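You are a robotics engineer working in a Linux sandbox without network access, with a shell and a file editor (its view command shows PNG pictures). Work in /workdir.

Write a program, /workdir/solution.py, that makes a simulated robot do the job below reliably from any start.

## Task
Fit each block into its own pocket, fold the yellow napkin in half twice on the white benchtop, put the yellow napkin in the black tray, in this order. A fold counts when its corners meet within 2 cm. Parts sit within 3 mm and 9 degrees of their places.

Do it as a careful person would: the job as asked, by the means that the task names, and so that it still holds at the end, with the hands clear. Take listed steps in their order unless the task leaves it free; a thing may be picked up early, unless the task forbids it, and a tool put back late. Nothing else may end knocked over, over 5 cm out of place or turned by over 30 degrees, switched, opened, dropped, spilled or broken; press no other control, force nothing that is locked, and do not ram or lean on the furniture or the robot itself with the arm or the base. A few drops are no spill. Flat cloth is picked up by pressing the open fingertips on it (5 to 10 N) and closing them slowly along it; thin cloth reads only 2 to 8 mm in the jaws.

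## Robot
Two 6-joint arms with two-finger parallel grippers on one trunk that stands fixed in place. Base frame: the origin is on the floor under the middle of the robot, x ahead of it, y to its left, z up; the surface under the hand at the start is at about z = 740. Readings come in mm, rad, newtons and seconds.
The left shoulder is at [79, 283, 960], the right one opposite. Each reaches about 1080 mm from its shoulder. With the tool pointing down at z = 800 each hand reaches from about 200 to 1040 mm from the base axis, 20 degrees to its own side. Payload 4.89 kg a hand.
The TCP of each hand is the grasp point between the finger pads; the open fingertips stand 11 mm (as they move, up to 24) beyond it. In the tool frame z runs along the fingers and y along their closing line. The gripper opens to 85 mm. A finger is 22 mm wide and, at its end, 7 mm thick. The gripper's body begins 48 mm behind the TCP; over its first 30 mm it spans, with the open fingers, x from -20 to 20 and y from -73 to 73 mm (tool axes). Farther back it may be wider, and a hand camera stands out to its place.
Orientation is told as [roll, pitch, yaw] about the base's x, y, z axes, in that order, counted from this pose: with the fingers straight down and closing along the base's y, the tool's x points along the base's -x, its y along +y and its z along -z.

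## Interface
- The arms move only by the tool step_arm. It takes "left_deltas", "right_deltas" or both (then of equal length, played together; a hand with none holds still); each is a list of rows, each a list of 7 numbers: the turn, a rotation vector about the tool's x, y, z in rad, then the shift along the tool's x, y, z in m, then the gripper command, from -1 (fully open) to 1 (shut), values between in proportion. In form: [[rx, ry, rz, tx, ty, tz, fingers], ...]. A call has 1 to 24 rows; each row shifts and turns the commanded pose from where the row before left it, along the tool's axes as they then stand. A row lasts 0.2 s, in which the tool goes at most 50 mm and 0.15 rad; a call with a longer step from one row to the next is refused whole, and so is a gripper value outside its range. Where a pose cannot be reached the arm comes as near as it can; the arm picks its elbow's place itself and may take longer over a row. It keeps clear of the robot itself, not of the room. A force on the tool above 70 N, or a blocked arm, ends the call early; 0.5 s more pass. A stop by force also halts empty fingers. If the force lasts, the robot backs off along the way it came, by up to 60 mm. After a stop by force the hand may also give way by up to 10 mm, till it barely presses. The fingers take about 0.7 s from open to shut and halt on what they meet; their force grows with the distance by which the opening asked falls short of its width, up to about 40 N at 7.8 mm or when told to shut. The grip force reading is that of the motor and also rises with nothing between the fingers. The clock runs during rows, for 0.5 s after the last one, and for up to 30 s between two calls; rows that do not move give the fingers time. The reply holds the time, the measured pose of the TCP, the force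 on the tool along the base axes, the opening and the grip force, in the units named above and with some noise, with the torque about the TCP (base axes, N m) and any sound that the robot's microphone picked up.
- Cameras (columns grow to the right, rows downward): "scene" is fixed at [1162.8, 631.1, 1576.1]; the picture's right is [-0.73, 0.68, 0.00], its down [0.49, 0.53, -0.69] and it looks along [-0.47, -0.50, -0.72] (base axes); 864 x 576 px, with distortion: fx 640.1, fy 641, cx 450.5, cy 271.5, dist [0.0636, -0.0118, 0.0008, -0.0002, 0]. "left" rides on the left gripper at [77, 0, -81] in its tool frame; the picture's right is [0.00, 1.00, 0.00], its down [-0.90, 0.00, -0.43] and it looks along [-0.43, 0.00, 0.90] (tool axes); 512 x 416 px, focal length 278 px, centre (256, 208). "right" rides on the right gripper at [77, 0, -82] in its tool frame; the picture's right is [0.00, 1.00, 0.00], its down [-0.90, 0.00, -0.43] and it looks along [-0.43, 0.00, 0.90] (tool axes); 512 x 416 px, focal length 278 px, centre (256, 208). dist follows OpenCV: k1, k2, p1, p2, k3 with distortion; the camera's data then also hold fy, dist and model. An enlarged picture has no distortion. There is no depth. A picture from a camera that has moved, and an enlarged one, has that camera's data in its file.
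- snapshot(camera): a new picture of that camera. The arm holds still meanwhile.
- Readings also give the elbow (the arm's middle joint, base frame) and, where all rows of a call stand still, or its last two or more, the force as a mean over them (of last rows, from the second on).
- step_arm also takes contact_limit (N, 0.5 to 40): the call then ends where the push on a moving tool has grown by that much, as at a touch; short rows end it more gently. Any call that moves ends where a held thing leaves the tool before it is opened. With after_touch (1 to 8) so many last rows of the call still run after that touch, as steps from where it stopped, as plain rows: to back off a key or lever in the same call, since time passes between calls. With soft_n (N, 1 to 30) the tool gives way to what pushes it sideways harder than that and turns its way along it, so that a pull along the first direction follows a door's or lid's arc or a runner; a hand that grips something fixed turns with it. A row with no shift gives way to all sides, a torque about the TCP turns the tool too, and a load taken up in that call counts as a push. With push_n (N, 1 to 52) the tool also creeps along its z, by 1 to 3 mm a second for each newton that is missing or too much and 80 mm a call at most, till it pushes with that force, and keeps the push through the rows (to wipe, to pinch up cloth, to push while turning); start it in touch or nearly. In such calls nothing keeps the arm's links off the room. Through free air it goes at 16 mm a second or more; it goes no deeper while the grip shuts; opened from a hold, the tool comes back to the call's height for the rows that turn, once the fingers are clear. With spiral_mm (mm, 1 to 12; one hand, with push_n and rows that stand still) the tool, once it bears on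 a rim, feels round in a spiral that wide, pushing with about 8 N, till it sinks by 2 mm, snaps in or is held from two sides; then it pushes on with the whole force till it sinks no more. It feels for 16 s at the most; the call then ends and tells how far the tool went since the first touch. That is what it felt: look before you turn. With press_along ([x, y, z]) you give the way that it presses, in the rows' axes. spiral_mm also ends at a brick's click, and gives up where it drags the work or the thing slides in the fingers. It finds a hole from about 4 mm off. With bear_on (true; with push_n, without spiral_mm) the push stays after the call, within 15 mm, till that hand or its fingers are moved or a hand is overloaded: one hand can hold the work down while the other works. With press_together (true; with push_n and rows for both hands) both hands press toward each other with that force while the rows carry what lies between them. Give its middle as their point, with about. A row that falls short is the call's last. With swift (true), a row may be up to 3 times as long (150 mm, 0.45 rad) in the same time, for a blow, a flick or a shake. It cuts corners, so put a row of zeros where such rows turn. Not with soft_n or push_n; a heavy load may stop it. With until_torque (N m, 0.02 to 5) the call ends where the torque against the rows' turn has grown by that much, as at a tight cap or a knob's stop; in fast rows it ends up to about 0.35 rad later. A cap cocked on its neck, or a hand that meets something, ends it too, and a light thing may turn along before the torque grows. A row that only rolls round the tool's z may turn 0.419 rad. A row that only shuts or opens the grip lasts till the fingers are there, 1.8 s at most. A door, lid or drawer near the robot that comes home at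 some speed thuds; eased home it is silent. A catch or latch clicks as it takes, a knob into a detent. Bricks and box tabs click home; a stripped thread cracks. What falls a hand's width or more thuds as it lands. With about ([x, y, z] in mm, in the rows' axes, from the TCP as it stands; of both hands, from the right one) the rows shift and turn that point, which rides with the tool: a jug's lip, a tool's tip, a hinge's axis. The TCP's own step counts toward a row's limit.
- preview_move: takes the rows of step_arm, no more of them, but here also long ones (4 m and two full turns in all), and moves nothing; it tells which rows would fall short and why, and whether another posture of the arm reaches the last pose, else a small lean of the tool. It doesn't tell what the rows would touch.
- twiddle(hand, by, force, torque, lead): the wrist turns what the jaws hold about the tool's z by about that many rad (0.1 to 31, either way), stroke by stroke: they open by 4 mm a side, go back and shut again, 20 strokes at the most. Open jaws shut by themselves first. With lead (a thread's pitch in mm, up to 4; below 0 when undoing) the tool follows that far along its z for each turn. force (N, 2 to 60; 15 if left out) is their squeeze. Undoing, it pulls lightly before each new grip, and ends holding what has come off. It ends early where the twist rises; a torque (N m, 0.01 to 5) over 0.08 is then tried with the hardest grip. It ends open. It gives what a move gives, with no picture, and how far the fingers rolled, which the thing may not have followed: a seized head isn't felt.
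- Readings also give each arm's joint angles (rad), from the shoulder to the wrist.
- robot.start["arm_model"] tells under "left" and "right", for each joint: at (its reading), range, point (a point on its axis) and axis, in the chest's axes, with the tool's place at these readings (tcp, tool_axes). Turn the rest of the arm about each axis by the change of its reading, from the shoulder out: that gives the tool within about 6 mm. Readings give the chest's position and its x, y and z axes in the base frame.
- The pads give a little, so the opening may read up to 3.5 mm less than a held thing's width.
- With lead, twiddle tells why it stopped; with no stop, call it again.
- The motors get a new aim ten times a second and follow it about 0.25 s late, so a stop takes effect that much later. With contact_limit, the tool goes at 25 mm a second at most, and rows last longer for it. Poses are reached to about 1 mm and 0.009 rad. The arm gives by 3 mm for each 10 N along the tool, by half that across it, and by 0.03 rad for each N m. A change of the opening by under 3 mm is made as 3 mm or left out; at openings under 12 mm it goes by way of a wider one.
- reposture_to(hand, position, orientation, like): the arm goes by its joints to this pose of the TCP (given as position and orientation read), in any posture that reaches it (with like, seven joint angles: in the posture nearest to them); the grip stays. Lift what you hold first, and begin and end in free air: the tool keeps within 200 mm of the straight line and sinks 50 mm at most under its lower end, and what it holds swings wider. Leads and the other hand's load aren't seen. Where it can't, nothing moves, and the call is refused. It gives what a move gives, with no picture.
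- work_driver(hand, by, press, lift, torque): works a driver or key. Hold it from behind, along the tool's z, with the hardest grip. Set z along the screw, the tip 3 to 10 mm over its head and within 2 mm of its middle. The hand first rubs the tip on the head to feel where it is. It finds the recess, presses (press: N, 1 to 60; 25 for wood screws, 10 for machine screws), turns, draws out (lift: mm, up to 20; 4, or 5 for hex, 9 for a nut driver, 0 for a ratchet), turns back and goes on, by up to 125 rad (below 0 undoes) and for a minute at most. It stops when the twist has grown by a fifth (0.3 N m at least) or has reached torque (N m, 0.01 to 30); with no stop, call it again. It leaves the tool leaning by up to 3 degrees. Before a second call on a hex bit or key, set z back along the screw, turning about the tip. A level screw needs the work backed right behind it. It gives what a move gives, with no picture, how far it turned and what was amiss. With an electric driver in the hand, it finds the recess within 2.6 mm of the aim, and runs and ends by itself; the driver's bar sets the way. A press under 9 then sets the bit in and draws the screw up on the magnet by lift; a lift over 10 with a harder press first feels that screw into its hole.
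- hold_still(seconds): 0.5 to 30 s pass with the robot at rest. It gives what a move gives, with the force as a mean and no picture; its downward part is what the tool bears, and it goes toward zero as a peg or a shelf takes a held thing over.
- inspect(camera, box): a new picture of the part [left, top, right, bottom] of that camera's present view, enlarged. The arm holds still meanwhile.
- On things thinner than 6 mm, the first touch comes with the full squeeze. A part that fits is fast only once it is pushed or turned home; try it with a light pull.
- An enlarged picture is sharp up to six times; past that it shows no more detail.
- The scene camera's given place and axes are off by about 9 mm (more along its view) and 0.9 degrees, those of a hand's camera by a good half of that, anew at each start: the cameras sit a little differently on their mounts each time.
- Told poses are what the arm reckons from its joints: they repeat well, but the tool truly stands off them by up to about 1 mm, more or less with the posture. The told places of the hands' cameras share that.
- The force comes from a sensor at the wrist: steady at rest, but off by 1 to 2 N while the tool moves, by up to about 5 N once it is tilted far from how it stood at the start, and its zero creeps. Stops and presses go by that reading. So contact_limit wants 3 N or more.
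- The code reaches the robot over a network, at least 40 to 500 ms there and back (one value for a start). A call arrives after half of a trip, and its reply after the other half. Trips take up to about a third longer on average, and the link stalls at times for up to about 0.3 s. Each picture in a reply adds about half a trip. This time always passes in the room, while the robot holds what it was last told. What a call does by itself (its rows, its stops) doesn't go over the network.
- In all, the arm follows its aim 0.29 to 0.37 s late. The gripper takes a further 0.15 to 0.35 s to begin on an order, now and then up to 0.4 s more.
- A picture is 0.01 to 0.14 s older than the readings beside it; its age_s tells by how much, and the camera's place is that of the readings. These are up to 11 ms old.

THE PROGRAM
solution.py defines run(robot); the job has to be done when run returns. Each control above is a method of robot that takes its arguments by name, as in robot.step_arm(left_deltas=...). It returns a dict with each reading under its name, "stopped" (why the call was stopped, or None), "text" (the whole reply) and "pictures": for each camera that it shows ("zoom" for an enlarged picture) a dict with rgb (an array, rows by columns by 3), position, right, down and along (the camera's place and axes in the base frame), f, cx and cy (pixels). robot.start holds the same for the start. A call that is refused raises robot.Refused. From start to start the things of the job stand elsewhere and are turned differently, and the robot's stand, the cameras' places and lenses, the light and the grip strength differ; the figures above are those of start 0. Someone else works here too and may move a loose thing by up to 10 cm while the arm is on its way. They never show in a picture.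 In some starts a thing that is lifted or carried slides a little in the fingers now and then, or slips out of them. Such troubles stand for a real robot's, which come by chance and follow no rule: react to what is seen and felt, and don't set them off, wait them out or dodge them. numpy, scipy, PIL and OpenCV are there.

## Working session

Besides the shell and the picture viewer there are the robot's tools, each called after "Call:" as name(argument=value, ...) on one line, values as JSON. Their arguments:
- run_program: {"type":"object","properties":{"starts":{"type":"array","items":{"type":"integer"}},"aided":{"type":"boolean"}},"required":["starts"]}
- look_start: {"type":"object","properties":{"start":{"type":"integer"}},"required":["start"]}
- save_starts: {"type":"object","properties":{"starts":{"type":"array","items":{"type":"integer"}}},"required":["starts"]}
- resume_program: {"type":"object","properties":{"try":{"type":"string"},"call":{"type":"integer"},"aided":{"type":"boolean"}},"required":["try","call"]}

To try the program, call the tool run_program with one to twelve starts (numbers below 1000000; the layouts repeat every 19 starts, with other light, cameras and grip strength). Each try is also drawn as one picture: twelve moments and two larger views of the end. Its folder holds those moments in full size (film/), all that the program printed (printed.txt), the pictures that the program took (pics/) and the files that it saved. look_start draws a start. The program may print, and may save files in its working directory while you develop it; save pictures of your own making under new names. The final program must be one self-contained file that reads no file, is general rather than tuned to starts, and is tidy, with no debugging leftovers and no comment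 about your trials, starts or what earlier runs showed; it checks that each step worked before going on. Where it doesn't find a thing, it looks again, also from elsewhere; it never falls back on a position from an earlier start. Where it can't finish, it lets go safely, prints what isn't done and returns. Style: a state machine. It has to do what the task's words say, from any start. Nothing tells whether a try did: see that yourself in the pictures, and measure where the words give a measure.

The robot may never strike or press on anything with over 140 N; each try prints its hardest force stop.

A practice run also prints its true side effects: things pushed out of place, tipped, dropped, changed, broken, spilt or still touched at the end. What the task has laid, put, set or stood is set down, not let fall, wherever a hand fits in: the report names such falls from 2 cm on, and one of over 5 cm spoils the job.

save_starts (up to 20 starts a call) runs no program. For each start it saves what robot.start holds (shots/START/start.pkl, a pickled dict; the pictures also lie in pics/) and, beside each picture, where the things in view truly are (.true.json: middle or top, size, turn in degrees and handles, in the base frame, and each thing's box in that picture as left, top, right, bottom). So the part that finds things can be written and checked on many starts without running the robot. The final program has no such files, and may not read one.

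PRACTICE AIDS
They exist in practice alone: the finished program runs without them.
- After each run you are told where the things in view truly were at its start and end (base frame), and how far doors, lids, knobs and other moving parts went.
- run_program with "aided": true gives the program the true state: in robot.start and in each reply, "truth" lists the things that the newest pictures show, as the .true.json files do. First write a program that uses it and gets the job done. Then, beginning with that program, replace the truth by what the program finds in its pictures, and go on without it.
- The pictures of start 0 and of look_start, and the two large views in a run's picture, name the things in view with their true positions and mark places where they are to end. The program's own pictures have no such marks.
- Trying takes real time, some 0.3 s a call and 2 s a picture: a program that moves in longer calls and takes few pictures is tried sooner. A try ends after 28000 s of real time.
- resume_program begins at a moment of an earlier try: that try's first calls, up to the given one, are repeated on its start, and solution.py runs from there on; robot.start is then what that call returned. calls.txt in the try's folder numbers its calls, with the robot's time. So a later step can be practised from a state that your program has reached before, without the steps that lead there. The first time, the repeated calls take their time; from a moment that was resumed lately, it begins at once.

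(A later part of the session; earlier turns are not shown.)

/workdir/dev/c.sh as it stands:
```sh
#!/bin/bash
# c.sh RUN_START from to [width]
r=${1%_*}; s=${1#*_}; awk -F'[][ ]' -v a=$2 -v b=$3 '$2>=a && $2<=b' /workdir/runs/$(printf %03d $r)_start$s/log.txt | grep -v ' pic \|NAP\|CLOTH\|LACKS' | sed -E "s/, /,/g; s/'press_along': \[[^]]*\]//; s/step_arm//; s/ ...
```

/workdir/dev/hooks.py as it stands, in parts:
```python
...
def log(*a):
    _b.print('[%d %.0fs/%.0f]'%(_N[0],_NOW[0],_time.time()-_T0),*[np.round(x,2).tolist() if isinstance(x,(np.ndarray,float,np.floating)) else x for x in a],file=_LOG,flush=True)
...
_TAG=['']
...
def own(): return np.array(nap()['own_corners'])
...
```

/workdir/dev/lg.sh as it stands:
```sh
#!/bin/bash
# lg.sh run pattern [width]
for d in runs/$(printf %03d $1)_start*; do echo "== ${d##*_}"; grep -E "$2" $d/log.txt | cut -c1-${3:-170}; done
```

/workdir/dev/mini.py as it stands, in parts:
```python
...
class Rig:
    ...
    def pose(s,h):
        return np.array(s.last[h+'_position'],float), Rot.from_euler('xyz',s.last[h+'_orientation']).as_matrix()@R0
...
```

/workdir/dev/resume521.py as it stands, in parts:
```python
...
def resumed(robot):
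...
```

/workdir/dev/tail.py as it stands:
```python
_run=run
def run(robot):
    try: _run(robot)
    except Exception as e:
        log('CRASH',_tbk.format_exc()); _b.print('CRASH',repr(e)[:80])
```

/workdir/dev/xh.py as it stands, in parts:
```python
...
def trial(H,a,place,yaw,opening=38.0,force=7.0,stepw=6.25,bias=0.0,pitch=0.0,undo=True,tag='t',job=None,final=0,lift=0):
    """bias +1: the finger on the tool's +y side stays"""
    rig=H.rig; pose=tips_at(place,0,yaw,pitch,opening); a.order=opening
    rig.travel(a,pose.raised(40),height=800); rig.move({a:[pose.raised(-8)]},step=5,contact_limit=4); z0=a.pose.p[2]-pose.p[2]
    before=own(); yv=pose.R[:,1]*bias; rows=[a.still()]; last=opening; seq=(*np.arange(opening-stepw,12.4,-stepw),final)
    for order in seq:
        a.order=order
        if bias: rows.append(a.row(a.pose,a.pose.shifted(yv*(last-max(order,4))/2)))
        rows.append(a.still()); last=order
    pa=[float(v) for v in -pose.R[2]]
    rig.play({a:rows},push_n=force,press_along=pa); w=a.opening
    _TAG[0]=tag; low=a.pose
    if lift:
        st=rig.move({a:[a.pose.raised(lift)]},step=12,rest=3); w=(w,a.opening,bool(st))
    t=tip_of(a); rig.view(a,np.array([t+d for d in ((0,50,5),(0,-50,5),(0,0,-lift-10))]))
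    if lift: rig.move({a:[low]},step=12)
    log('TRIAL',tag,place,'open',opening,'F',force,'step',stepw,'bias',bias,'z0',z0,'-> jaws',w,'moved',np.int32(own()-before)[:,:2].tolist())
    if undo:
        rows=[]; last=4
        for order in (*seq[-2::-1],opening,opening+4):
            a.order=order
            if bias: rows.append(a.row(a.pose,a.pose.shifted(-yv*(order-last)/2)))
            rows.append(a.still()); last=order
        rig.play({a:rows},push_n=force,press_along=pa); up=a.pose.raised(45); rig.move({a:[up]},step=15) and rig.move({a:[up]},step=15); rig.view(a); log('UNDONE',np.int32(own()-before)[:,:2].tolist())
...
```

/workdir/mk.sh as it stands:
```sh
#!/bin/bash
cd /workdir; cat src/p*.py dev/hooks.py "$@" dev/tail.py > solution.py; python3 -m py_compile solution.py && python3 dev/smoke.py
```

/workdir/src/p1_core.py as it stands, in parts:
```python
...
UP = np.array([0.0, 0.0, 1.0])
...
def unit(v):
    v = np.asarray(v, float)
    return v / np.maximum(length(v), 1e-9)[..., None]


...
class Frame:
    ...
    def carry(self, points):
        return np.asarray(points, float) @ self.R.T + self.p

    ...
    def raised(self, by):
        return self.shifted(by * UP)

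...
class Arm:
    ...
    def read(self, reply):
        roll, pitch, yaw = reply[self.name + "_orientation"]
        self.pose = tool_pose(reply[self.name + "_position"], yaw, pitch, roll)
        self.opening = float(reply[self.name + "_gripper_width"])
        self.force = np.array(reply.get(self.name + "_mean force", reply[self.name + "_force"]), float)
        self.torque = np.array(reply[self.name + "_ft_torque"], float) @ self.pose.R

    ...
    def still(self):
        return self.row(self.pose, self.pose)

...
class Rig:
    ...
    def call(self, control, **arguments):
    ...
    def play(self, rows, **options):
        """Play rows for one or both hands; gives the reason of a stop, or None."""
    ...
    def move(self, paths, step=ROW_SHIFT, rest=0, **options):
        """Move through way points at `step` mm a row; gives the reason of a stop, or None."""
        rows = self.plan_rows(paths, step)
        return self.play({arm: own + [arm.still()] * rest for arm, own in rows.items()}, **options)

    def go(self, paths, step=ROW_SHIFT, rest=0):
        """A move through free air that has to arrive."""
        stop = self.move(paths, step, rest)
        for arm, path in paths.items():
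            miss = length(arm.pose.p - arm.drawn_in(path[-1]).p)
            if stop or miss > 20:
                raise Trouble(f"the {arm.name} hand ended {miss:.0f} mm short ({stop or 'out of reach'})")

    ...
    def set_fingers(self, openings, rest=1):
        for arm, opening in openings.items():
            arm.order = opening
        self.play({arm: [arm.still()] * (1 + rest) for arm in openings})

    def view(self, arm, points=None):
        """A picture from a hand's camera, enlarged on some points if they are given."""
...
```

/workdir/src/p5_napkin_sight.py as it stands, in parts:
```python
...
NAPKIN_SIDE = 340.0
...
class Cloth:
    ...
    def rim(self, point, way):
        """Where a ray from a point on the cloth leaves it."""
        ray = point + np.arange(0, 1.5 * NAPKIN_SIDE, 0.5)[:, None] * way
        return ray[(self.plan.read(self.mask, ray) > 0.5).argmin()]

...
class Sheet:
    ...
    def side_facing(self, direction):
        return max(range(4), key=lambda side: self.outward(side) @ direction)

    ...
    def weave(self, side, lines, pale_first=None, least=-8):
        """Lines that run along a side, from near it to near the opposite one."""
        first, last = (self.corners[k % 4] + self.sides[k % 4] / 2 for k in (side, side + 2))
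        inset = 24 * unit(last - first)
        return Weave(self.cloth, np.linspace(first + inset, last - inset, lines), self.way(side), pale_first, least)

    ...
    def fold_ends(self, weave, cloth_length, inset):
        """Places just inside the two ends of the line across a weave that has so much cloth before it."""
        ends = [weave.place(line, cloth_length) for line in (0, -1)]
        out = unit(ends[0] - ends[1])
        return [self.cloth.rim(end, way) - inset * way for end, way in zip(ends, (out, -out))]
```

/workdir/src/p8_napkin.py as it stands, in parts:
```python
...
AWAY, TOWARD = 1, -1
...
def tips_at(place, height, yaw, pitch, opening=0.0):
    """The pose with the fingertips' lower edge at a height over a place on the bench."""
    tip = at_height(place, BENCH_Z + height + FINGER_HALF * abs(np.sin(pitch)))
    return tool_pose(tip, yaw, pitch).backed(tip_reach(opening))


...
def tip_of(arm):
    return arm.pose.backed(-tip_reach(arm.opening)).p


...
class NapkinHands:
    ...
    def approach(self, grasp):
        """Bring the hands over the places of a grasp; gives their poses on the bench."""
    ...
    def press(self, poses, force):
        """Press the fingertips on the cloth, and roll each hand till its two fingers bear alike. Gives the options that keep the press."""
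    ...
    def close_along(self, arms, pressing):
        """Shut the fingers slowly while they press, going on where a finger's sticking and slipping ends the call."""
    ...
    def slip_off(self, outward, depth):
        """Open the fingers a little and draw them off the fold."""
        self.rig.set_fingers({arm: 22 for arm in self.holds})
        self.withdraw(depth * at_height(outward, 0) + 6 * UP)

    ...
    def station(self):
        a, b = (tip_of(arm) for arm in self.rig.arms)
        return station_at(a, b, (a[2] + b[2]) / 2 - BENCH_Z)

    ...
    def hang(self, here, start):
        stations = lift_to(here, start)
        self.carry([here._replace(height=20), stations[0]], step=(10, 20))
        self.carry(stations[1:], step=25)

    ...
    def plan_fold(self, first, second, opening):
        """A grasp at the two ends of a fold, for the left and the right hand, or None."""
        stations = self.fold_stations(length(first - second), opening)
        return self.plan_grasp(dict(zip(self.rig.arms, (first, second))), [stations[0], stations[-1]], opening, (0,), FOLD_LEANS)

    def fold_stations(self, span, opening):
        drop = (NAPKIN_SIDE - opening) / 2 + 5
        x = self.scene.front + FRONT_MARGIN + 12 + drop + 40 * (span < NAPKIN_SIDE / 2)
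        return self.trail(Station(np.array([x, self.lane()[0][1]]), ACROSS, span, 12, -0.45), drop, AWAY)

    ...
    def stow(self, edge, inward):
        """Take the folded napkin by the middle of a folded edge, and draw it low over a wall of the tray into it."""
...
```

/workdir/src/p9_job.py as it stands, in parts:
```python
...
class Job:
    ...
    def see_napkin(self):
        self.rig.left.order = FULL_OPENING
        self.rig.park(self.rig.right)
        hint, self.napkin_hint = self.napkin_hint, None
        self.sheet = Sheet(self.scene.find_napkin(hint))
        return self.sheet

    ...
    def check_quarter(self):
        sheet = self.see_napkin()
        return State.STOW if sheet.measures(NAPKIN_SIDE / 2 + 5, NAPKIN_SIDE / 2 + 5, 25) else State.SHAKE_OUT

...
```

View /workdir/v/a.png

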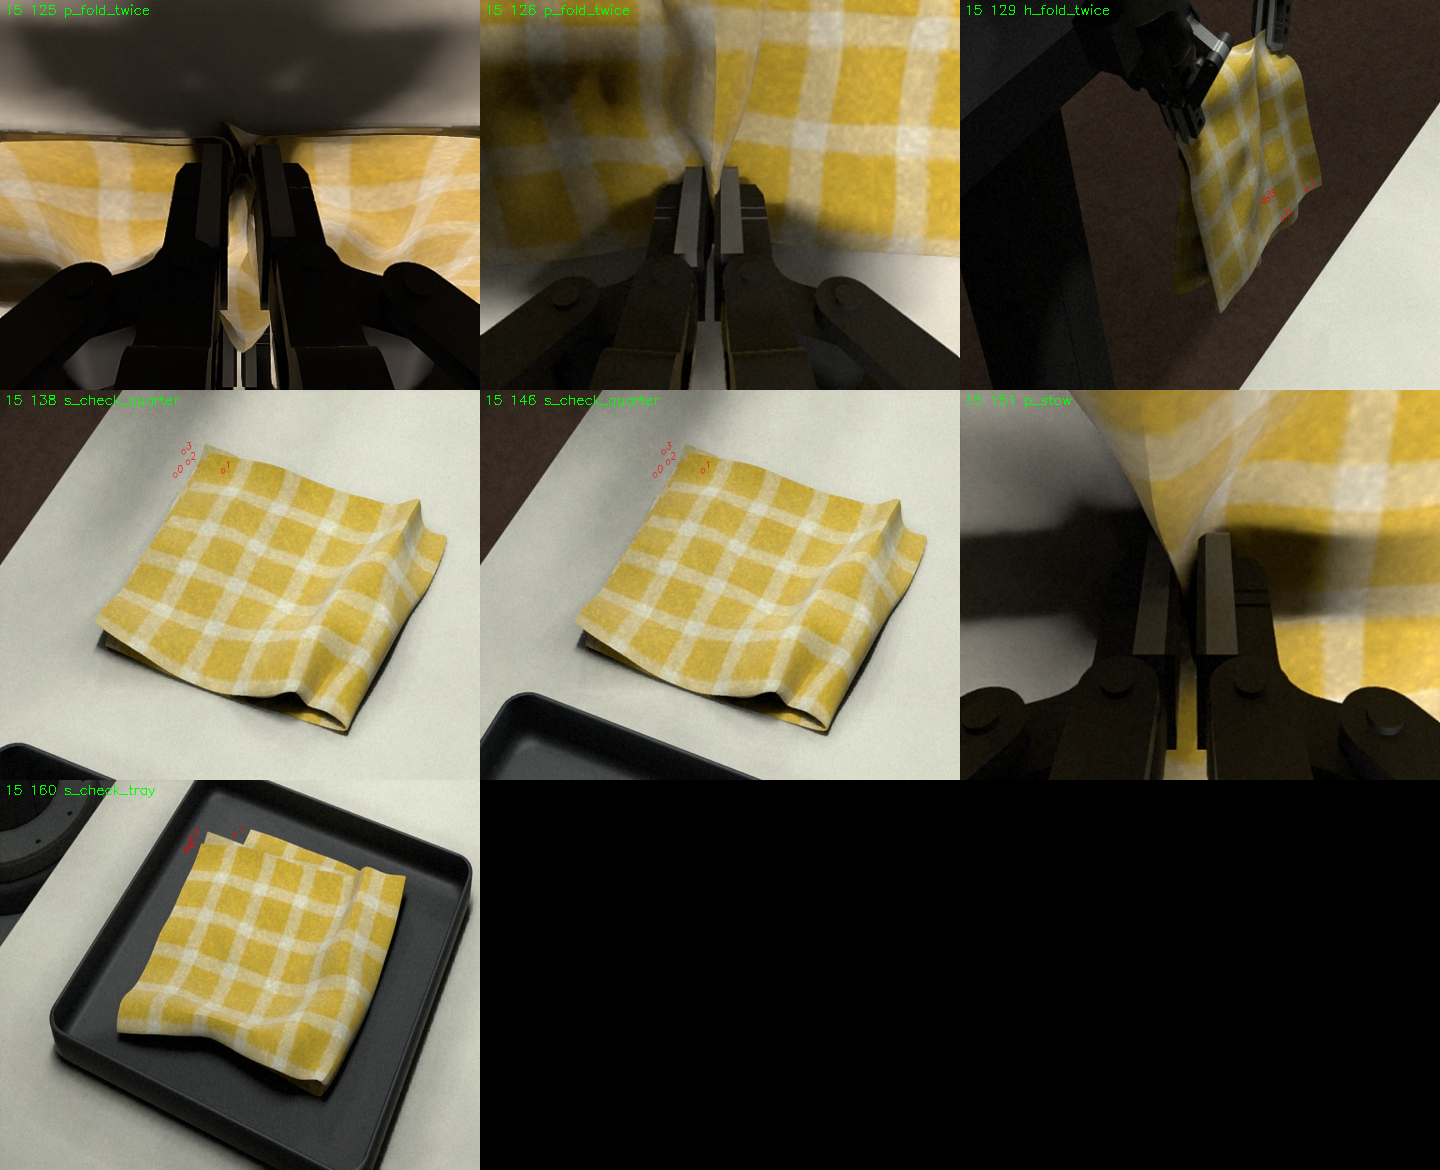

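```bash
cd /workdir; cat dev/y1.py; for r in 38 39; do ls -d runs/0${r}_*; dev/lg.sh $r 'TRIAL|MOVE|RES|PRINT' 220; done; cat dev/a1.py
```

```text
def truth(job):
    job.rig.call('snapshot',camera='scene'); return own().copy()
def stretch(job,O):
    H,rig=job.napkin_hands,job.rig; o=np.argsort(-O[:,1]); x=O[:,0].mean()
    P={rig.left:np.array([x+45,O[o[1],1]-22]),rig.right:np.array([x+45,O[o[2],1]+22])}
    g=Grasp(0,P,ACROSS,{rig.left:Hold(0,0),rig.right:Hold(np.pi,0)},50)
    poses=H.approach(g); H.touch_down(poses); d=max(0,(338-(O[o[1],1]-O[o[2],1]))/2)+2
    n=int(d/6)+1
    rig.play({a:[a.still()]*2+[a.row(a.pose,a.pose.shifted((0,a.side*d/n,0)))]*n for a in poses},push_n=8,press_along=straight_down(poses[rig.left]))
    H.withdraw(20*UP)
def trial(job,off,force,opening,mode='',leans=(0.3,0.3),inset=17):
    H,rig=job.napkin_hands,job.rig; O=truth(job); o=np.argsort(-O[:,1])
    a,b=O[o[:2],:2].mean(0),O[o[2:],:2].mean(0); u=unit(a-b); v=-left_of(u); m=(a+b)/2+off*u
    P={rig.left:m+inset*v,rig.right:m+(170-17)*v}
    g=Grasp(0,P,heading(v),{rig.left:Hold(0,-leans[0]),rig.right:Hold(0,leans[1])},opening)
    poses=H.approach(g)
    for arms in ([[rig.right],[rig.left]] if 'seq' in mode else [[rig.left],[rig.right]]):
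        H.close_along(arms,H.press({a:poses[a] for a in arms},force))
        if 'lift' in mode and arms==[rig.right]: rig.go({rig.right:[rig.right.pose.raised(35)]},step=10)
    Q=truth(job); w=[a.opening for a in rig.arms]
    mv=(Q-O)[:,:2]@u; log('TRIAL',off,force,opening,mode,leans,inset,'jaws',w,'+end',[(int(k),int(-mv[k])) for k in sorted(o[:2])],'-end',[(int(k),int(mv[k])) for k in sorted(o[2:])])
    rig.set_fingers({a:30 for a in rig.arms}); H.withdraw(50*UP); stretch(job,truth(job))
def run(robot):
    job=resumed(robot)
    for t in TRIALS:
        try: trial(job,*t)
        except Trouble as e: log('TRIAL',t,e); job.rig.set_fingers({a:40 for a in job.rig.arms}); job.napkin_hands.holds=dict.fromkeys(job.rig.arms); job.napkin_hands.withdraw(30*UP)
runs/038_start15
== start15
[9 658s/46] TRIAL 0 22 74  (0.3, 0.3) 17 jaws [54.4, 61.4] +end [(0, 25), (1, 26)] -end [(2, 5), (3, 5)]
[21 687s/111] TRIAL (-68, 30, 74) the left hand ended 38 mm short (out of reach)
    except Trouble as e: log('TRIAL',t,e); job.rig.set_fingers({a:40 for a in job.rig.arms}); job.napkin_hands.withdraw(30*UP)
runs/039_start15
== start15
[12 663s/105] TRIAL 0 20 74 seq (0.3, 0.3) 17 jaws [3.3, 0.0] +end [(0, 39), (1, 45)] -end [(2, 41), (3, 39)]
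[30 708s/253] TRIAL -68 12 74 seq (0.3, 0.3) 17 jaws [3.3, 2.2] +end [(0, 41), (1, 47)] -end [(2, 30), (3, 26)]
[48 756s/426] TRIAL 68 20 50 seq (0.3, 0.3) 17 jaws [2.2, 4.1] +end [(0, 20), (1, 22)] -end [(2, 25), (3, 22)]
[71 809s/590] TRIAL -34 12 74 seq lift (0.3, 0.3) 17 jaws [6.7, 2.2] +end [(0, 43), (1, 46)] -end [(2, 34), (3, 28)]
[89 852s/722] TRIAL 34 16 60 seq (0.3, 0.3) 17 jaws [5.2, 1.9] +end [(0, 22), (1, 41)] -end [(2, 33), (3, 31)]
[110 897s/875] TRIAL -102 7 74 seq (0.3, 0.3) 17 jaws [3.3, 2.2] +end [(0, 45), (1, 47)] -end [(2, 24), (3, 22)]
import re,glob,sys,ast,numpy as np
for d in sorted(glob.glob('runs/%03d_*'%int(sys.argv[1]))):
    L=open(d+'/log.txt').read().split('\n')
    for i,l in enumerate(L):
        if 'STATE fold_twice' in l:
            half=[x for x in L[:i] if 'NAP check_half' in x][-1]; H=np.array(ast.literal_eval(re.search(r'\[\[.*\]\]',half)[0]))
            led=[x for x in L[:i] if 'LEDGES' in x][-1]
            j=next((k for k in range(i,len(L)) if 'NAP h_fold_twice' in L[k] or 'PRINT' in L[k]))
            if 'PRINT' in L[j]: continue
            G=np.array(ast.literal_eval(re.search(r'\[\[.*\]\]',L[j])[0]))
            seq=[]
            for x in L[i:j]:
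                if 'PINCHED' in x: seq.append(x.split('PINCHED')[1]); break
                m=re.search(r'l p\[.*?a\[(.*?)\] f\[(.*?)\] t(\S+) w(\S+)',x)
                if m: seq.append('%s/%s/%s'%(m[1].split(', ')[2],m[2].split(', ')[2],m[3]))
            o=np.argsort(-H[:,1]); print(d[-7:],l.split()[0],'+y:',[(int(H[k,0]),int(H[k,2]-740),int(G[k,2])) for k in o[:2]],'-y:',[(int(H[k,0]),int(H[k,2]-740),int(G[k,2])) for k in o[2:]],'\n     ',' '.join(seq[1:]),'ledge',re.search(r'\[\[(.*?)\]',led)[1].split(', ')[2])
```

```bash
cd /workdir
grep -n "^11[3-6] \|^ *11[3-6]\b" runs/049_start15/calls.txt | cut -c1-150 | head; head -5 runs/049_start15/calls.txt | cut -c1-200; wc -l runs/049_start15/calls.txt; grep -n "inspect\|snapshot" runs/049_start15/calls.txt | cut -c1-90 | sed -n '/^3[7-9][0-9]/p'; diff dev/resume.py dev/resume521.py | cut -c1-50
```

```text
113:113 185.6 s step_arm
114:114 185.7 s inspect
115:115 189.5 s step_arm
116:116 189.6 s inspect
1 3.0 s step_arm
2 3.1 s snapshot
3 6.3 s step_arm
4 6.4 s snapshot
5 8.9 s step_arm
431 runs/049_start15/calls.txt
370:370 725.9 s inspect
371:371 726.0 s inspect
374:374 732.4 s inspect
382:382 752.2 s snapshot
384:384 754.4 s snapshot
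385:385 754.8 s inspect
386:386 755.0 s inspect
396:396 785.2 s inspect
397:397 785.5 s inspect
1c1
< _D={'model': {'left': {'at': [0.05637, 0.22811, 
---
> _D={'model': {'left': {'at': [0.05637, 0.22811, 
```

```bash
cd /workdir; cat > dev/z1.py <<'E'
def truth(job):
    job.rig.call('snapshot',camera='scene'); return own().copy()
def run(robot):
    job=resumed(robot); H,rig=job.napkin_hands,job.rig; job.napkin_hint=np.array([700,-220.]); job.tray_shift=-36
    sheet=job.see_napkin(); O=truth(job)
    side=sheet.side_facing((-1,0)); weave=sheet.weave(side,4,least=-14); so=np.minimum(weave.lacks[0],0)
    hems,crease=sheet.fold_ends(weave,(NAPKIN_SIDE+so[0]-so[1])/2,17)
    grasp=H.plan_fold(hems,crease,74.0); _TAG[0]='fold_twice'
    def rep(tag):
        Q=truth(job); log('MOVE',tag,np.int32(np.round((Q-O)[:,1]*[-1,-1,1,1])).tolist(),'dx',np.int32(np.round((Q-O)[:,0])).tolist(),[a.opening for a in rig.arms])
    def pinch(arm,opening,force,stages=()):
        h=grasp.holds[arm]; pose=tips_at(grasp.places[arm],0,grasp.line+h.yaw,h.pitch,opening)
        if abs(arm.order-opening)>2: rig.set_fingers({arm:opening})
        opt=H.press({arm:pose},force)
        for s in stages:
            rows=[]
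            for arm.order in np.arange(arm.opening-1,s-1,-6.25): rows.append(arm.still())
            rig.play({arm:rows},**opt); rep('%s %d'%(arm.name,s))
        H.close_along([arm],opt); rep(arm.name)
    H.approach(grasp)
    variant(rig,pinch,rep,H)
    here=H.station(); start=H.fold_stations(here.span,74)[0]; H.hang(here,start)
    if FULL:
        H.carry(H.fold_stations(here.span,74),step=15); H.slip_off((AWAY,0),37); job.napkin_hint=np.array([730,-220.])
        _TAG[0]='check_quarter'; job.see_napkin()
E
cat > dev/z2.py <<'E'
FULL=False
def variant(rig,pinch,rep,H):
    pinch(rig.right,74,12,(48,)); pinch(rig.left,74,12,(54,35))
E
./mk.sh dev/resume521.py dev/z1.py dev/z2.py
```

```text
smoke ok
```

Call:
resume_program(try="049_start15", call=386, aided=true)

```text
start 15: the program ran to its end; ended at 801 s after 31 calls; force stops 0; side effects: kit napkin is still touched; picture: runs/050_start15/film.png
truly, at the start (base frame, mm): block board middle [955.0, 77.0, 750.0], turned 40.0 degrees; square block middle [925.0, 253.0, 761.0], turned 166.0 degrees; round block middle [708.0, 32.0, 761.0], turned -103.0 degrees; hexagonal block middle [652.0, -49.0, 761.0], turned -45.0 degrees; triangular block middle [817.0, 362.0, 761.0], turned 133.0 degrees; oblong block middle [677.0, 112.0, 761.0], turned -30.0 degrees; half-round block middle [810.0, 13.0, 761.0], turned -86.0 degrees; pentagonal block middle [741.0, 303.0, 761.0], turned 18.0 degrees; oval block middle [792.0, 108.0, 761.0], turned -159.0 degrees; trapezoid block middle [647.0, 395.0, 761.0], turned -75.0 degrees; yellow napkin middle [818.0, -199.0, 760.0], its own corners [[808.0, -108.0, 741.0], [742.0, -179.0, 741.0], [819.0, -292.0, 741.0], [905.0, -139.0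, 741.0]], 27% lying open; white benchtop top [925.0, -150.0, 740.0], turned -90.0 degrees; kit tray top [770.0, -485.0, 744.0], turned -90.0 degrees; black tray middle [770.0, -485.0, 755.0], turned -90.0 degrees
truly, at the end (base frame, mm): block board middle [955.0, 77.0, 750.0], turned 40.0 degrees; square block middle [877.0, 84.0, 768.0], turned 129.0 degrees; round block middle [919.0, 119.0, 768.0], turned -95.0 degrees; hexagonal block middle [962.0, 155.0, 768.0], turned -21.0 degrees; triangular block middle [910.0, 37.0, 768.0], turned 160.0 degrees; oblong block middle [955.0, 77.0, 768.0], turned 39.0 degrees; half-round block middle [997.0, 114.0, 768.0], turned 40.0 degrees; pentagonal block middle [948.0, 0.0, 768.0], turned -33.0 degrees; oval block middle [990.0, 34.0, 768.0], turned -141.0 degrees; trapezoid block middle [1034.0, 69.0, 768.0], turned 40.0 degrees; yellow napkin middle [529.0, -211.0, 870.0], its own corners [[544.0, -149.0, 779.0], [551.0, -134.0, 810.0], [521.0, -137.0, 799.0], [532.0, -143.0, 793.0]], 7% lying open; white benchtop top [925.0, -150.0, 740.0], turned -90.0 degrees; kit tray top [771.0, -520.0, 744.0], turned -90.0 degrees; black tray middle [771.0, -520.0, 755.0], turned -90.0 degrees
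```

```bash
cd /workdir; dev/lg.sh 50 'MOVE|NAP h_|GAPS|CRASH|PRINT' 200
```

```text
== start15
[13 776s/426] MOVE right 48 [2, 1, 2, 1] dx [9, 11, 10, 11] [74.0, 46.2]
[15 781s/439] MOVE right [10, 8, 7, 6] dx [27, 29, 28, 30] [74.0, 3.0]
[20 788s/464] MOVE left 54 [17, 16, 11, 10] dx [21, 22, 23, 24] [54.4, 3.0]
[22 791s/477] MOVE left 35 [29, 29, 22, 22] dx [9, 11, 12, 13] [31.8, 3.0]
[24 794s/491] MOVE left [37, 56, 36, 44] dx [1, -2, 0, 2] [3.3, 3.0]
[27 801s/524] NAP h_fold_twice [[545, -149, 779], [551, -134, 811], [522, -137, 799], [532, -143, 793]] open 0.07 top 959.0
```

```bash
cd /workdir
cat > dev/z2.py <<'E'
FULL=False
def variant(rig,pinch,rep,H):
    pinch(rig.right,74,12); pinch(rig.left,74,12,(35,26,19,13))
E
./mk.sh dev/resume521.py dev/z1.py dev/z2.py
```

```text
smoke ok
```

Call:
resume_program(try="049_start15", call=386, aided=true)

```text
start 15: the program ran to its end; ended at 806 s after 34 calls; force stops 0; side effects: kit napkin is still touched; picture: runs/051_start15/film.png
truly, at the start (base frame, mm): block board middle [955.0, 77.0, 750.0], turned 40.0 degrees; square block middle [925.0, 253.0, 761.0], turned 166.0 degrees; round block middle [708.0, 32.0, 761.0], turned -103.0 degrees; hexagonal block middle [652.0, -49.0, 761.0], turned -45.0 degrees; triangular block middle [817.0, 362.0, 761.0], turned 133.0 degrees; oblong block middle [677.0, 112.0, 761.0], turned -30.0 degrees; half-round block middle [810.0, 13.0, 761.0], turned -86.0 degrees; pentagonal block middle [741.0, 303.0, 761.0], turned 18.0 degrees; oval block middle [792.0, 108.0, 761.0], turned -159.0 degrees; trapezoid block middle [647.0, 395.0, 761.0], turned -75.0 degrees; yellow napkin middle [818.0, -199.0, 760.0], its own corners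 [[808.0, -108.0, 741.0], [742.0, -179.0, 741.0], [819.0, -292.0, 741.0], [905.0, -139.0, 741.0]], 27% lying open; white benchtop top [925.0, -150.0, 740.0], turned -90.0 degrees; kit tray top [770.0, -485.0, 744.0], turned -90.0 degrees; black tray middle [770.0, -485.0, 755.0], turned -90.0 degrees
truly, at the end (base frame, mm): block board middle [955.0, 77.0, 750.0], turned 40.0 degrees; square block middle [877.0, 84.0, 768.0], turned 129.0 degrees; round block middle [919.0, 119.0, 768.0], turned -95.0 degrees; hexagonal block middle [962.0, 155.0, 768.0], turned -21.0 degrees; triangular block middle [910.0, 37.0, 768.0], turned 160.0 degrees; oblong block middle [955.0, 77.0, 768.0], turned 39.0 degrees; half-round block middle [997.0, 114.0, 768.0], turned 40.0 degrees; pentagonal block middle [948.0, 0.0, 768.0], turned -33.0 degrees; oval block middle [990.0, 34.0, 768.0], turned -141.0 degrees; trapezoid block middle [1034.0, 69.0, 768.0], turned 40.0 degrees; yellow napkin middle [531.0, -212.0, 870.0], its own corners [[529.0, -147.0, 789.0], [540.0, -136.0, 809.0], [516.0, -136.0, 798.0], [523.0, -135.0, 788.0]], 6% lying open; white benchtop top [925.0, -150.0, 740.0], turned -90.0 degrees; kit tray top [771.0, -520.0, 744.0], turned -90.0 degrees; black tray middle [771.0, -520.0, 755.0], turned -90.0 degrees
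```

```bash
cd /workdir; dev/lg.sh 51 'MOVE|NAP h_|GAPS|CRASH|PRINT' 200; dev/c.sh 51_15 14 27 | grep " l p" | cut -c1-200
```

```text
== start15
[15 786s/67] MOVE right [7, 5, 8, 6] dx [24, 27, 29, 30] [74.0, 7.8]
[19 793s/90] MOVE left 35 [28, 28, 20, 19] dx [6, 9, 14, 16] [34.8, 3.0]
[21 794s/93] MOVE left 26 [28, 27, 20, 19] dx [6, 9, 15, 16] [33.7, 3.0]
[23 796s/102] MOVE left 19 [33, 33, 26, 28] dx [3, 6, 9, 10] [18.9, 3.0]
[25 797s/105] MOVE left 13 [33, 33, 26, 28] dx [3, 6, 9, 10] [18.5, 3.0]
[27 800s/117] MOVE left [41, 57, 36, 43] dx [-2, -3, 1, 1] [3.3, 3.0]
[30 806s/146] NAP h_fold_twice [[528, -147, 789], [539, -136, 809], [515, -136, 798], [521, -135, 788]] open 0.06 top 959.0
16 9 {lim4} l p[623.4,-216.4,759.9] a[-0.009,-0.398,-0.002] f[-1.3,2.1,2.0] t0.21 w74.0 stopped in row 9 (left hand): touch
17 3 {push12,} l p[623.5,-216.2,759.2] a[-0.007,-0.401,-0.003] f[-1.4,2.2,8.3] t0.17 w74.7
18 7 {push12,} l p[623.9,-216.4,765.7] a[-0.009,-0.408,-0.001] f[-1.7,2.7,14.8] t0.08 w34.8
20 2 {push12,} l p[623.6,-216.6,766.1] a[-0.009,-0.408,-0.001] f[-1.4,1.4,2.3] t0.20 w33.7 stopped in row 1 (left hand): the held thing left the tool; the commanded pose is now the measured one
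22 3 {push12,} l p[624.7,-216.8,766.6] a[-0.005,-0.412,-0.004] f[-1.9,3.2,10.6] t0.15 w18.9
24 1 {push12,} l p[624.5,-216.8,766.9] a[-0.007,-0.412,-0.003] f[-0.8,1.9,1.6] t0.26 w18.5 stopped in row 1 (left hand): the held thing left the tool; the commanded pose is now the measured one
26 2 {push12,} l p[625.4,-217.7,766.7] a[-0.002,-0.422,-0.012] f[-1.3,2.0,10.4] t0.21 w3.3
```

```bash
cd /workdir; python3 - <<'E'
s=open('dev/z1.py').read()
s=s.replace("def pinch(arm,opening,force,stages=()):","def pinch(arm,opening,force,stages=(),lift=0):")
s=s.replace("        H.close_along([arm],opt); rep(arm.name)","""        if lift:
            rig.move({arm:[arm.pose.raised(lift)]},step=3,rest=1); rep('lifted'); rig.set_fingers({arm:0},rest=2)
        else: H.close_along([arm],opt)
        rep(arm.name)""")
open('dev/z1.py','w').write(s)
E
cat > dev/z2.py <<'E'
FULL=False
def variant(rig,pinch,rep,H):
    pinch(rig.right,74,12); pinch(rig.left,74,12,(17,),lift=8)
E
./mk.sh dev/resume521.py dev/z1.py dev/z2.py
```

```text
smoke ok
```

Call:
resume_program(try="049_start15", call=386, aided=true)

```text
start 15: the program ran to its end; ended at 802 s after 29 calls; force stops 0; side effects: kit napkin is still touched; picture: runs/052_start15/film.png
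truly, at the start (base frame, mm): block board middle [955.0, 77.0, 750.0], turned 40.0 degrees; square block middle [925.0, 253.0, 761.0], turned 166.0 degrees; round block middle [708.0, 32.0, 761.0], turned -103.0 degrees; hexagonal block middle [652.0, -49.0, 761.0], turned -45.0 degrees; triangular block middle [817.0, 362.0, 761.0], turned 133.0 degrees; oblong block middle [677.0, 112.0, 761.0], turned -30.0 degrees; half-round block middle [810.0, 13.0, 761.0], turned -86.0 degrees; pentagonal block middle [741.0, 303.0, 761.0], turned 18.0 degrees; oval block middle [792.0, 108.0, 761.0], turned -159.0 degrees; trapezoid block middle [647.0, 395.0, 761.0], turned -75.0 degrees; yellow napkin middle [818.0, -199.0, 760.0], its own corners [[808.0, -108.0, 741.0], [742.0, -179.0, 741.0], [819.0, -292.0, 741.0], [905.0, -139.0, 741.0]], 27% lying open; white benchtop top [925.0, -150.0, 740.0], turned -90.0 degrees; kit tray top [770.0, -485.0, 744.0], turned -90.0 degrees; black tray middle [770.0, -485.0, 755.0], turned -90.0 degrees
truly, at the end (base frame, mm): block board middle [955.0, 77.0, 750.0], turned 40.0 degrees; square block middle [877.0, 84.0, 768.0], turned 129.0 degrees; round block middle [919.0, 119.0, 768.0], turned -95.0 degrees; hexagonal block middle [962.0, 155.0, 768.0], turned -21.0 degrees; triangular block middle [910.0, 37.0, 768.0], turned 160.0 degrees; oblong block middle [955.0, 77.0, 768.0], turned 39.0 degrees; half-round block middle [997.0, 114.0, 768.0], turned 40.0 degrees; pentagonal block middle [948.0, 0.0, 768.0], turned -33.0 degrees; oval block middle [990.0, 34.0, 768.0], turned -141.0 degrees; trapezoid block middle [1034.0, 69.0, 768.0], turned 40.0 degrees; yellow napkin middle [529.0, -228.0, 864.0], its own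 corners [[548.0, -162.0, 777.0], [543.0, -147.0, 798.0], [513.0, -194.0, 781.0], [506.0, -161.0, 772.0]], 10% lying open; white benchtop top [925.0, -150.0, 740.0], turned -90.0 degrees; kit tray top [771.0, -520.0, 744.0], turned -90.0 degrees; black tray middle [771.0, -520.0, 755.0], turned -90.0 degrees
```

```bash
cd /workdir; dev/lg.sh 52 'MOVE|NAP h_|GAPS|CRASH|PRINT' 200; cat > dev/z2.py <<'E'
FULL=False
def variant(rig,pinch,rep,H):
    pinch(rig.right,60,12); pinch(rig.left,60,12,(17,))
E
./mk.sh dev/resume521.py dev/z1.py dev/z2.py
```

```text
== start15
[14 784s/57] MOVE right [10, 12, 9, 7] dx [30, 33, 34, 35] [74.0, 5.2]
[18 792s/84] MOVE left 17 [14, 25, 9, 7] dx [27, 24, 35, 35] [15.5, 3.3]
[20 793s/92] MOVE lifted [14, 26, 10, 8] dx [27, 24, 34, 35] [14.8, 3.3]
[22 796s/100] MOVE left [20, 34, 15, 13] dx [19, 17, 28, 29] [2.2, 3.3]
[25 802s/127] NAP h_fold_twice [[549, -162, 777], [544, -147, 799], [513, -194, 781], [506, -161, 772]] open 0.1 top 947.0
smoke ok
```

Call:
resume_program(try="049_start15", call=386, aided=true)

```text
start 15: the program ran to its end; ended at 809 s after 31 calls; force stops 0; side effects: kit napkin is still touched; picture: runs/053_start15/film.png
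truly, at the start (base frame, mm): block board middle [955.0, 77.0, 750.0], turned 40.0 degrees; square block middle [925.0, 253.0, 761.0], turned 166.0 degrees; round block middle [708.0, 32.0, 761.0], turned -103.0 degrees; hexagonal block middle [652.0, -49.0, 761.0], turned -45.0 degrees; triangular block middle [817.0, 362.0, 761.0], turned 133.0 degrees; oblong block middle [677.0, 112.0, 761.0], turned -30.0 degrees; half-round block middle [810.0, 13.0, 761.0], turned -86.0 degrees; pentagonal block middle [741.0, 303.0, 761.0], turned 18.0 degrees; oval block middle [792.0, 108.0, 761.0], turned -159.0 degrees; trapezoid block middle [647.0, 395.0, 761.0], turned -75.0 degrees; yellow napkin middle [818.0, -199.0, 760.0], its own corners [[808.0, -108.0, 741.0], [742.0, -179.0, 741.0], [819.0, -292.0, 741.0], [905.0, -139.0, 741.0]], 27% lying open; white benchtop top [925.0, -150.0, 740.0], turned -90.0 degrees; kit tray top [770.0, -485.0, 744.0], turned -90.0 degrees; black tray middle [770.0, -485.0, 755.0], turned -90.0 degrees
truly, at the end (base frame, mm): block board middle [955.0, 77.0, 750.0], turned 40.0 degrees; square block middle [877.0, 84.0, 768.0], turned 129.0 degrees; round block middle [919.0, 119.0, 768.0], turned -95.0 degrees; hexagonal block middle [962.0, 155.0, 768.0], turned -21.0 degrees; triangular block middle [910.0, 37.0, 768.0], turned 160.0 degrees; oblong block middle [955.0, 77.0, 768.0], turned 39.0 degrees; half-round block middle [997.0, 114.0, 768.0], turned 40.0 degrees; pentagonal block middle [948.0, 0.0, 768.0], turned -33.0 degrees; oval block middle [990.0, 34.0, 768.0], turned -141.0 degrees; trapezoid block middle [1034.0, 69.0, 768.0], turned 40.0 degrees; yellow napkin middle [533.0, -218.0, 863.0], its own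 corners [[532.0, -142.0, 780.0], [541.0, -135.0, 792.0], [526.0, -146.0, 796.0], [528.0, -141.0, 787.0]], 7% lying open; white benchtop top [925.0, -150.0, 740.0], turned -90.0 degrees; kit tray top [771.0, -520.0, 744.0], turned -90.0 degrees; black tray middle [771.0, -520.0, 755.0], turned -90.0 degrees
```

```bash
cd /workdir; dev/lg.sh 53 'MOVE|NAP h_|GAPS|CRASH|PRINT' 200
```

```text
== start15
[14 783s/61] MOVE right [7, 8, 6, 5] dx [18, 22, 33, 35] [74.0, 2.2]
[22 796s/104] MOVE left 17 [23, 25, 21, 19] dx [4, 7, 20, 21] [20.4, 2.2]
[24 802s/127] MOVE left [33, 36, 31, 31] dx [-7, -3, 12, 12] [4.1, 2.2]
[27 809s/153] NAP h_fold_twice [[531, -142, 780], [540, -135, 792], [526, -146, 796], [528, -141, 787]] open 0.07 top 955.0
```

```bash
cd /workdir; dev/c.sh 52_15 9 22 | cut -c1-230; echo; dev/c.sh 53_15 9 24 | cut -c1-200
```

```text
9 4  l p[622.7,-215.7,792.0] a[-0.016,-0.398,0.0] f[-0.7,1.5,0.2] t0.19 w74.0 r p[764.5,-217.1,791.4] a[-0.016,0.299,0.0] f[0.0,-0.5,-0.5] t-0.10 w74.4
10 9 {lim4} r p[764.5,-217.3,759.1] a[-0.016,0.299,-0.004] f[0.0,0.2,1.6] t0.00 w74.7 stopped in row 9 (right hand): touch
11 3 {push12,} r p[765.3,-217.9,758.6] a[-0.018,0.29,-0.005] f[-1.8,-0.7,10.9] t0.08 w74.0
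12 3 {push12,} r p[765.3,-217.8,758.6] a[-0.018,0.29,-0.007] f[-1.6,-0.9,12.5] t0.04 w74.0
13 11 {push12,} r p[766.0,-218.3,767.7] a[-0.018,0.293,-0.007] f[-0.1,-1.8,13.2] t0.04 w5.2
14 MOVE right [10,12,9,7] dx [30,33,34,35] [74.0,5.2]
15 9 {lim4} l p[622.6,-215.8,758.3] a[-0.014,-0.396,0.0] f[-0.4,2.1,1.4] t0.26 w74.0 stopped in row 9 (left hand): touch
16 3 {push12,} l p[623.0,-216.2,757.8] a[-0.014,-0.4,0.002] f[-2.0,3.0,9.2] t0.09 w75.1
17 10 {push12,} l p[622.3,-216.1,766.6] a[-0.014,-0.403,-0.002] f[-4.5,3.8,15.2] t0.12 w15.5
18 MOVE left 17 [14,25,9,7] dx [27,24,35,35] [15.5,3.3]
19 4  l p[623.0,-215.9,767.6] a[-0.014,-0.401,-0.002] f[-1.0,1.5,0.4] t0.18 w14.8
20 MOVE lifted [14,26,10,8] dx [27,24,34,35] [14.8,3.3]
21 3  l p[622.9,-215.9,767.8] a[-0.014,-0.401,0.0] f[-1.0,1.7,0.2] t0.21 w2.2
22 MOVE left [20,34,15,13] dx [19,17,28,29] [2.2,3.3]

9 4  l p[622.6,-216.2,792.2] a[-0.012,-0.401,-0.001] f[-0.8,1.7,-0.2] t0.24 w74.0 r p[765.2,-217.8,791.9] a[-0.019,0.3,-0.002] f[0.3,-0.6,-0.5] t-0.07 w74.4
10 2  r p[765.2,-217.8,792.0] a[-0.019,0.3,-0.002] f[0.0,-0.4,-0.4] t-0.05 w60.3
11 9 {lim4} r p[765.2,-217.8,762.5] a[-0.019,0.3,-0.002] f[0.1,0.0,1.3] t-0.03 w60.3 stopped in row 9 (right hand): touch
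12 3 {push12,} r p[765.5,-218.5,761.7] a[-0.012,0.295,-0.001] f[-0.8,-1.6,9.5] t0.06 w60.3
13 9 {push12,} r p[766.2,-218.4,767.7] a[-0.019,0.293,0.003] f[-0.2,-0.9,12.9] t-0.08 w2.2
14 MOVE right [7,8,6,5] dx [18,22,33,35] [74.0,2.2]
15 2  l p[622.1,-216.1,792.7] a[-0.012,-0.401,-0.001] f[-0.5,1.9,-0.2] t0.23 w59.9
16 9 {lim4} l p[622.3,-215.9,762.8] a[-0.012,-0.402,0.002] f[-1.2,1.1,0.8] t0.10 w59.9 stopped in row 9 (left hand): touch
17 3 {push12,} l p[622.4,-216.1,762.3] a[-0.012,-0.403,0.005] f[-2.4,2.7,10.0] t-0.18 w60.7
18 3 {push12,} l p[622.3,-216.0,762.3] a[-0.012,-0.408,0.007] f[-2.2,2.5,12.3] t-0.02 w60.7
19 3 {push12,} l p[622.3,-216.4,762.4] a[-0.014,-0.403,0.011] f[-1.6,2.3,11.7] t0.09 w60.3
20 3 {push12,} l p[622.1,-216.5,762.4] a[-0.014,-0.403,0.012] f[-1.8,2.5,12.1] t0.15 w60.7
21 7 {push12,} l p[622.9,-216.2,767.3] a[-0.016,-0.4,0.019] f[-1.6,3.0,13.5] t0.02 w20.4
22 MOVE left 17 [23,25,21,19] dx [4,7,20,21] [20.4,2.2]
23 3 {push12,} l p[623.0,-216.2,767.6] a[-0.012,-0.405,0.019] f[-0.7,4.7,12.2] t0.13 w4.1
24 MOVE left [33,36,31,31] dx [-7,-3,12,12] [4.1,2.2]
```

```bash
cd /workdir
python3 - <<'E'
s=open('dev/z1.py').read()
s=s.replace("grasp=H.plan_fold(hems,crease,74.0)","hems=hems+MORE*unit(crease-hems); grasp=H.plan_fold(hems,crease,OPEN)")
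s=s.replace("here.span,74)","here.span,74)").replace("H.slip_off((AWAY,0),37)","H.slip_off((AWAY,0),37)")
s+="        if FULL>1: job.stow(); job.check_quarter(); job.stow(); _TAG[0]='check_tray'; job.see_napkin()\n"
open('dev/z1.py','w').write(s)
E
cat > dev/z2.py <<'E'
FULL=2; MORE=8; OPEN=60
def variant(rig,pinch,rep,H):
    pinch(rig.right,60,12); pinch(rig.left,60,12)
E
./mk.sh dev/resume521.py dev/z1.py dev/z2.py
```

```text
smoke ok
```

Call:
resume_program(try="049_start15", call=386, aided=true)

```text
start 15: the program ran to its end; ended at 875 s after 59 calls; force stops 0; side effects: none; picture: runs/054_start15/film.png
truly, at the start (base frame, mm): block board middle [955.0, 77.0, 750.0], turned 40.0 degrees; square block middle [925.0, 253.0, 761.0], turned 166.0 degrees; round block middle [708.0, 32.0, 761.0], turned -103.0 degrees; hexagonal block middle [652.0, -49.0, 761.0], turned -45.0 degrees; triangular block middle [817.0, 362.0, 761.0], turned 133.0 degrees; oblong block middle [677.0, 112.0, 761.0], turned -30.0 degrees; half-round block middle [810.0, 13.0, 761.0], turned -86.0 degrees; pentagonal block middle [741.0, 303.0, 761.0], turned 18.0 degrees; oval block middle [792.0, 108.0, 761.0], turned -159.0 degrees; trapezoid block middle [647.0, 395.0, 761.0], turned -75.0 degrees; yellow napkin middle [818.0, -199.0, 760.0], its own corners [[808.0, -108.0, 741.0], [742.0, -179.0, 741.0], [819.0, -292.0, 741.0], [905.0, -139.0, 741.0]], 27% lying open; white benchtop top [925.0, -150.0, 740.0], turned -90.0 degrees; kit tray top [770.0, -485.0, 744.0], turned -90.0 degrees; black tray middle [770.0, -485.0, 755.0], turned -90.0 degrees
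truly, at the end (base frame, mm): block board middle [955.0, 77.0, 750.0], turned 40.0 degrees; square block middle [877.0, 84.0, 768.0], turned 129.0 degrees; round block middle [919.0, 119.0, 768.0], turned -95.0 degrees; hexagonal block middle [962.0, 155.0, 768.0], turned -21.0 degrees; triangular block middle [910.0, 37.0, 768.0], turned 160.0 degrees; oblong block middle [955.0, 77.0, 768.0], turned 39.0 degrees; half-round block middle [997.0, 114.0, 768.0], turned 40.0 degrees; pentagonal block middle [948.0, 0.0, 768.0], turned -33.0 degrees; oval block middle [990.0, 34.0, 768.0], turned -141.0 degrees; trapezoid block middle [1034.0, 69.0, 768.0], turned 40.0 degrees; yellow napkin middle [756.0, -433.0, 753.0], its own corners [[752.0, -298.0, 744.0], [768.0, -292.0, 741.0], [682.0, -417.0, 754.0], [672.0, -415.0, 760.0]], 33% lying open; white benchtop top [925.0, -150.0, 740.0], turned -90.0 degrees; kit tray top [772.0, -484.0, 744.0], turned -90.0 degrees
```

```bash
cd /workdir; dev/lg.sh 54 'MOVE|NAP [hc]|GAPS|CRASH|PRINT|GATH' 200;  python3 dev/sh.py 4 380 54_15 h_fold_twice,s_check_quarter,s_check_tray
```

```text
== start15
[13 782s/57] MOVE right [4, 3, 6, 5] dx [31, 34, 24, 25] [59.9, 5.5]
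[19 793s/108] MOVE left [23, 27, 28, 21] dx [17, 18, 11, 17] [10.0, 2.2]
[22 800s/138] NAP h_fold_twice [[534, -148, 770], [542, -139, 788], [522, -143, 791], [524, -150, 770]] open 0.07 top 953.0
[30 819s/207] NAP check_quarter [[634, -149, 743], [649, -140, 741], [653, -144, 752], [631, -151, 745]] open 0.27 top 764.0
[30 819s/207] GAPS check_quarter [17, 21, 4, 12, 21, 24] MAX 24
[38 835s/223] NAP check_quarter [[634, -149, 743], [649, -140, 741], [653, -144, 752], [631, -151, 745]] open 0.27 top 764.0
[38 835s/223] GAPS check_quarter [17, 21, 4, 12, 21, 24] MAX 24
[43 851s/253] GATHERED 10.7
[54 874s/310] NAP check_tray [[752, -298, 744], [768, -292, 741], [682, -417, 754], [672, -415, 760]] open 0.33 top 788.0
[54 874s/310] GAPS check_tray [17, 138, 142, 152, 157, 11] MAX 157
```

View /workdir/v/a.png

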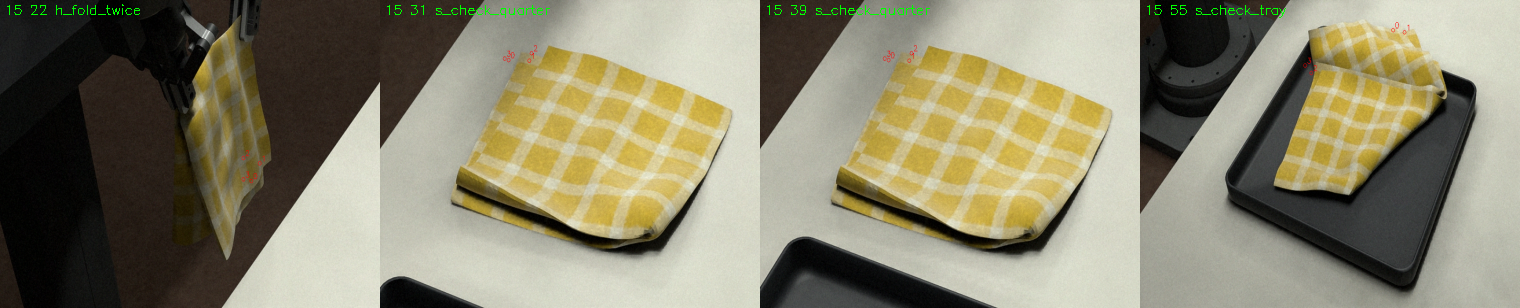

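```bash
cd /workdir
python3 - <<'E'
s=open('dev/z1.py').read()
s=s.replace("def pinch(arm,opening,force,stages=(),lift=0):","def pinch(arm,opening,force,stages=(),lift=0,shut=True,inset=0):")
s=s.replace("tips_at(grasp.places[arm],0,","tips_at(grasp.places[arm]+inset*unit(crease-hems),0,")
s=s.replace("        if abs(arm.order-opening)>2: rig.set_fingers({arm:opening})","        if abs(arm.order-opening)>2: rig.set_fingers({arm:opening})\n        rig.go({arm:[pose.raised(14)]},step=10,rest=2)")
s=s.replace("        if lift:","        if not shut: rig.move({arm:[arm.pose.raised(6)]},step=3,rest=1); rep('lifted'); return\n        if lift:")
s=s.replace("H.hang(here,start)","here=here._replace(height=0)\n    if SKEW:\n        _p=H.poses; H.poses=lambda *a,**k:{arm:p.raised(-SKEW*min(1,max(0,a[0].height-12)/60)*(arm is rig.left)) for arm,p in _p(*a,**k).items()}\n    H.hang(here,start)")
open('dev/z1.py','w').write(s)
E
cat > dev/z2.py <<'E'
FULL=1; MORE=8; OPEN=74; SKEW=30
def variant(rig,pinch,rep,H):
    pinch(rig.right,74,12); pinch(rig.left,84,12,(24,),shut=False); pinch(rig.left,70,12,(20,),inset=-6)
    _TAG[0]='p_fold_twice'; a=rig.left; p=tip_of(a); y=a.pose.R[:,1]; rig.view(a,np.array([p+70*y,p-70*y,p+UP*60,p-UP*20])); _TAG[0]='fold_twice'
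E
./mk.sh dev/resume521.py dev/z1.py dev/z2.py
```

```text
smoke ok
```

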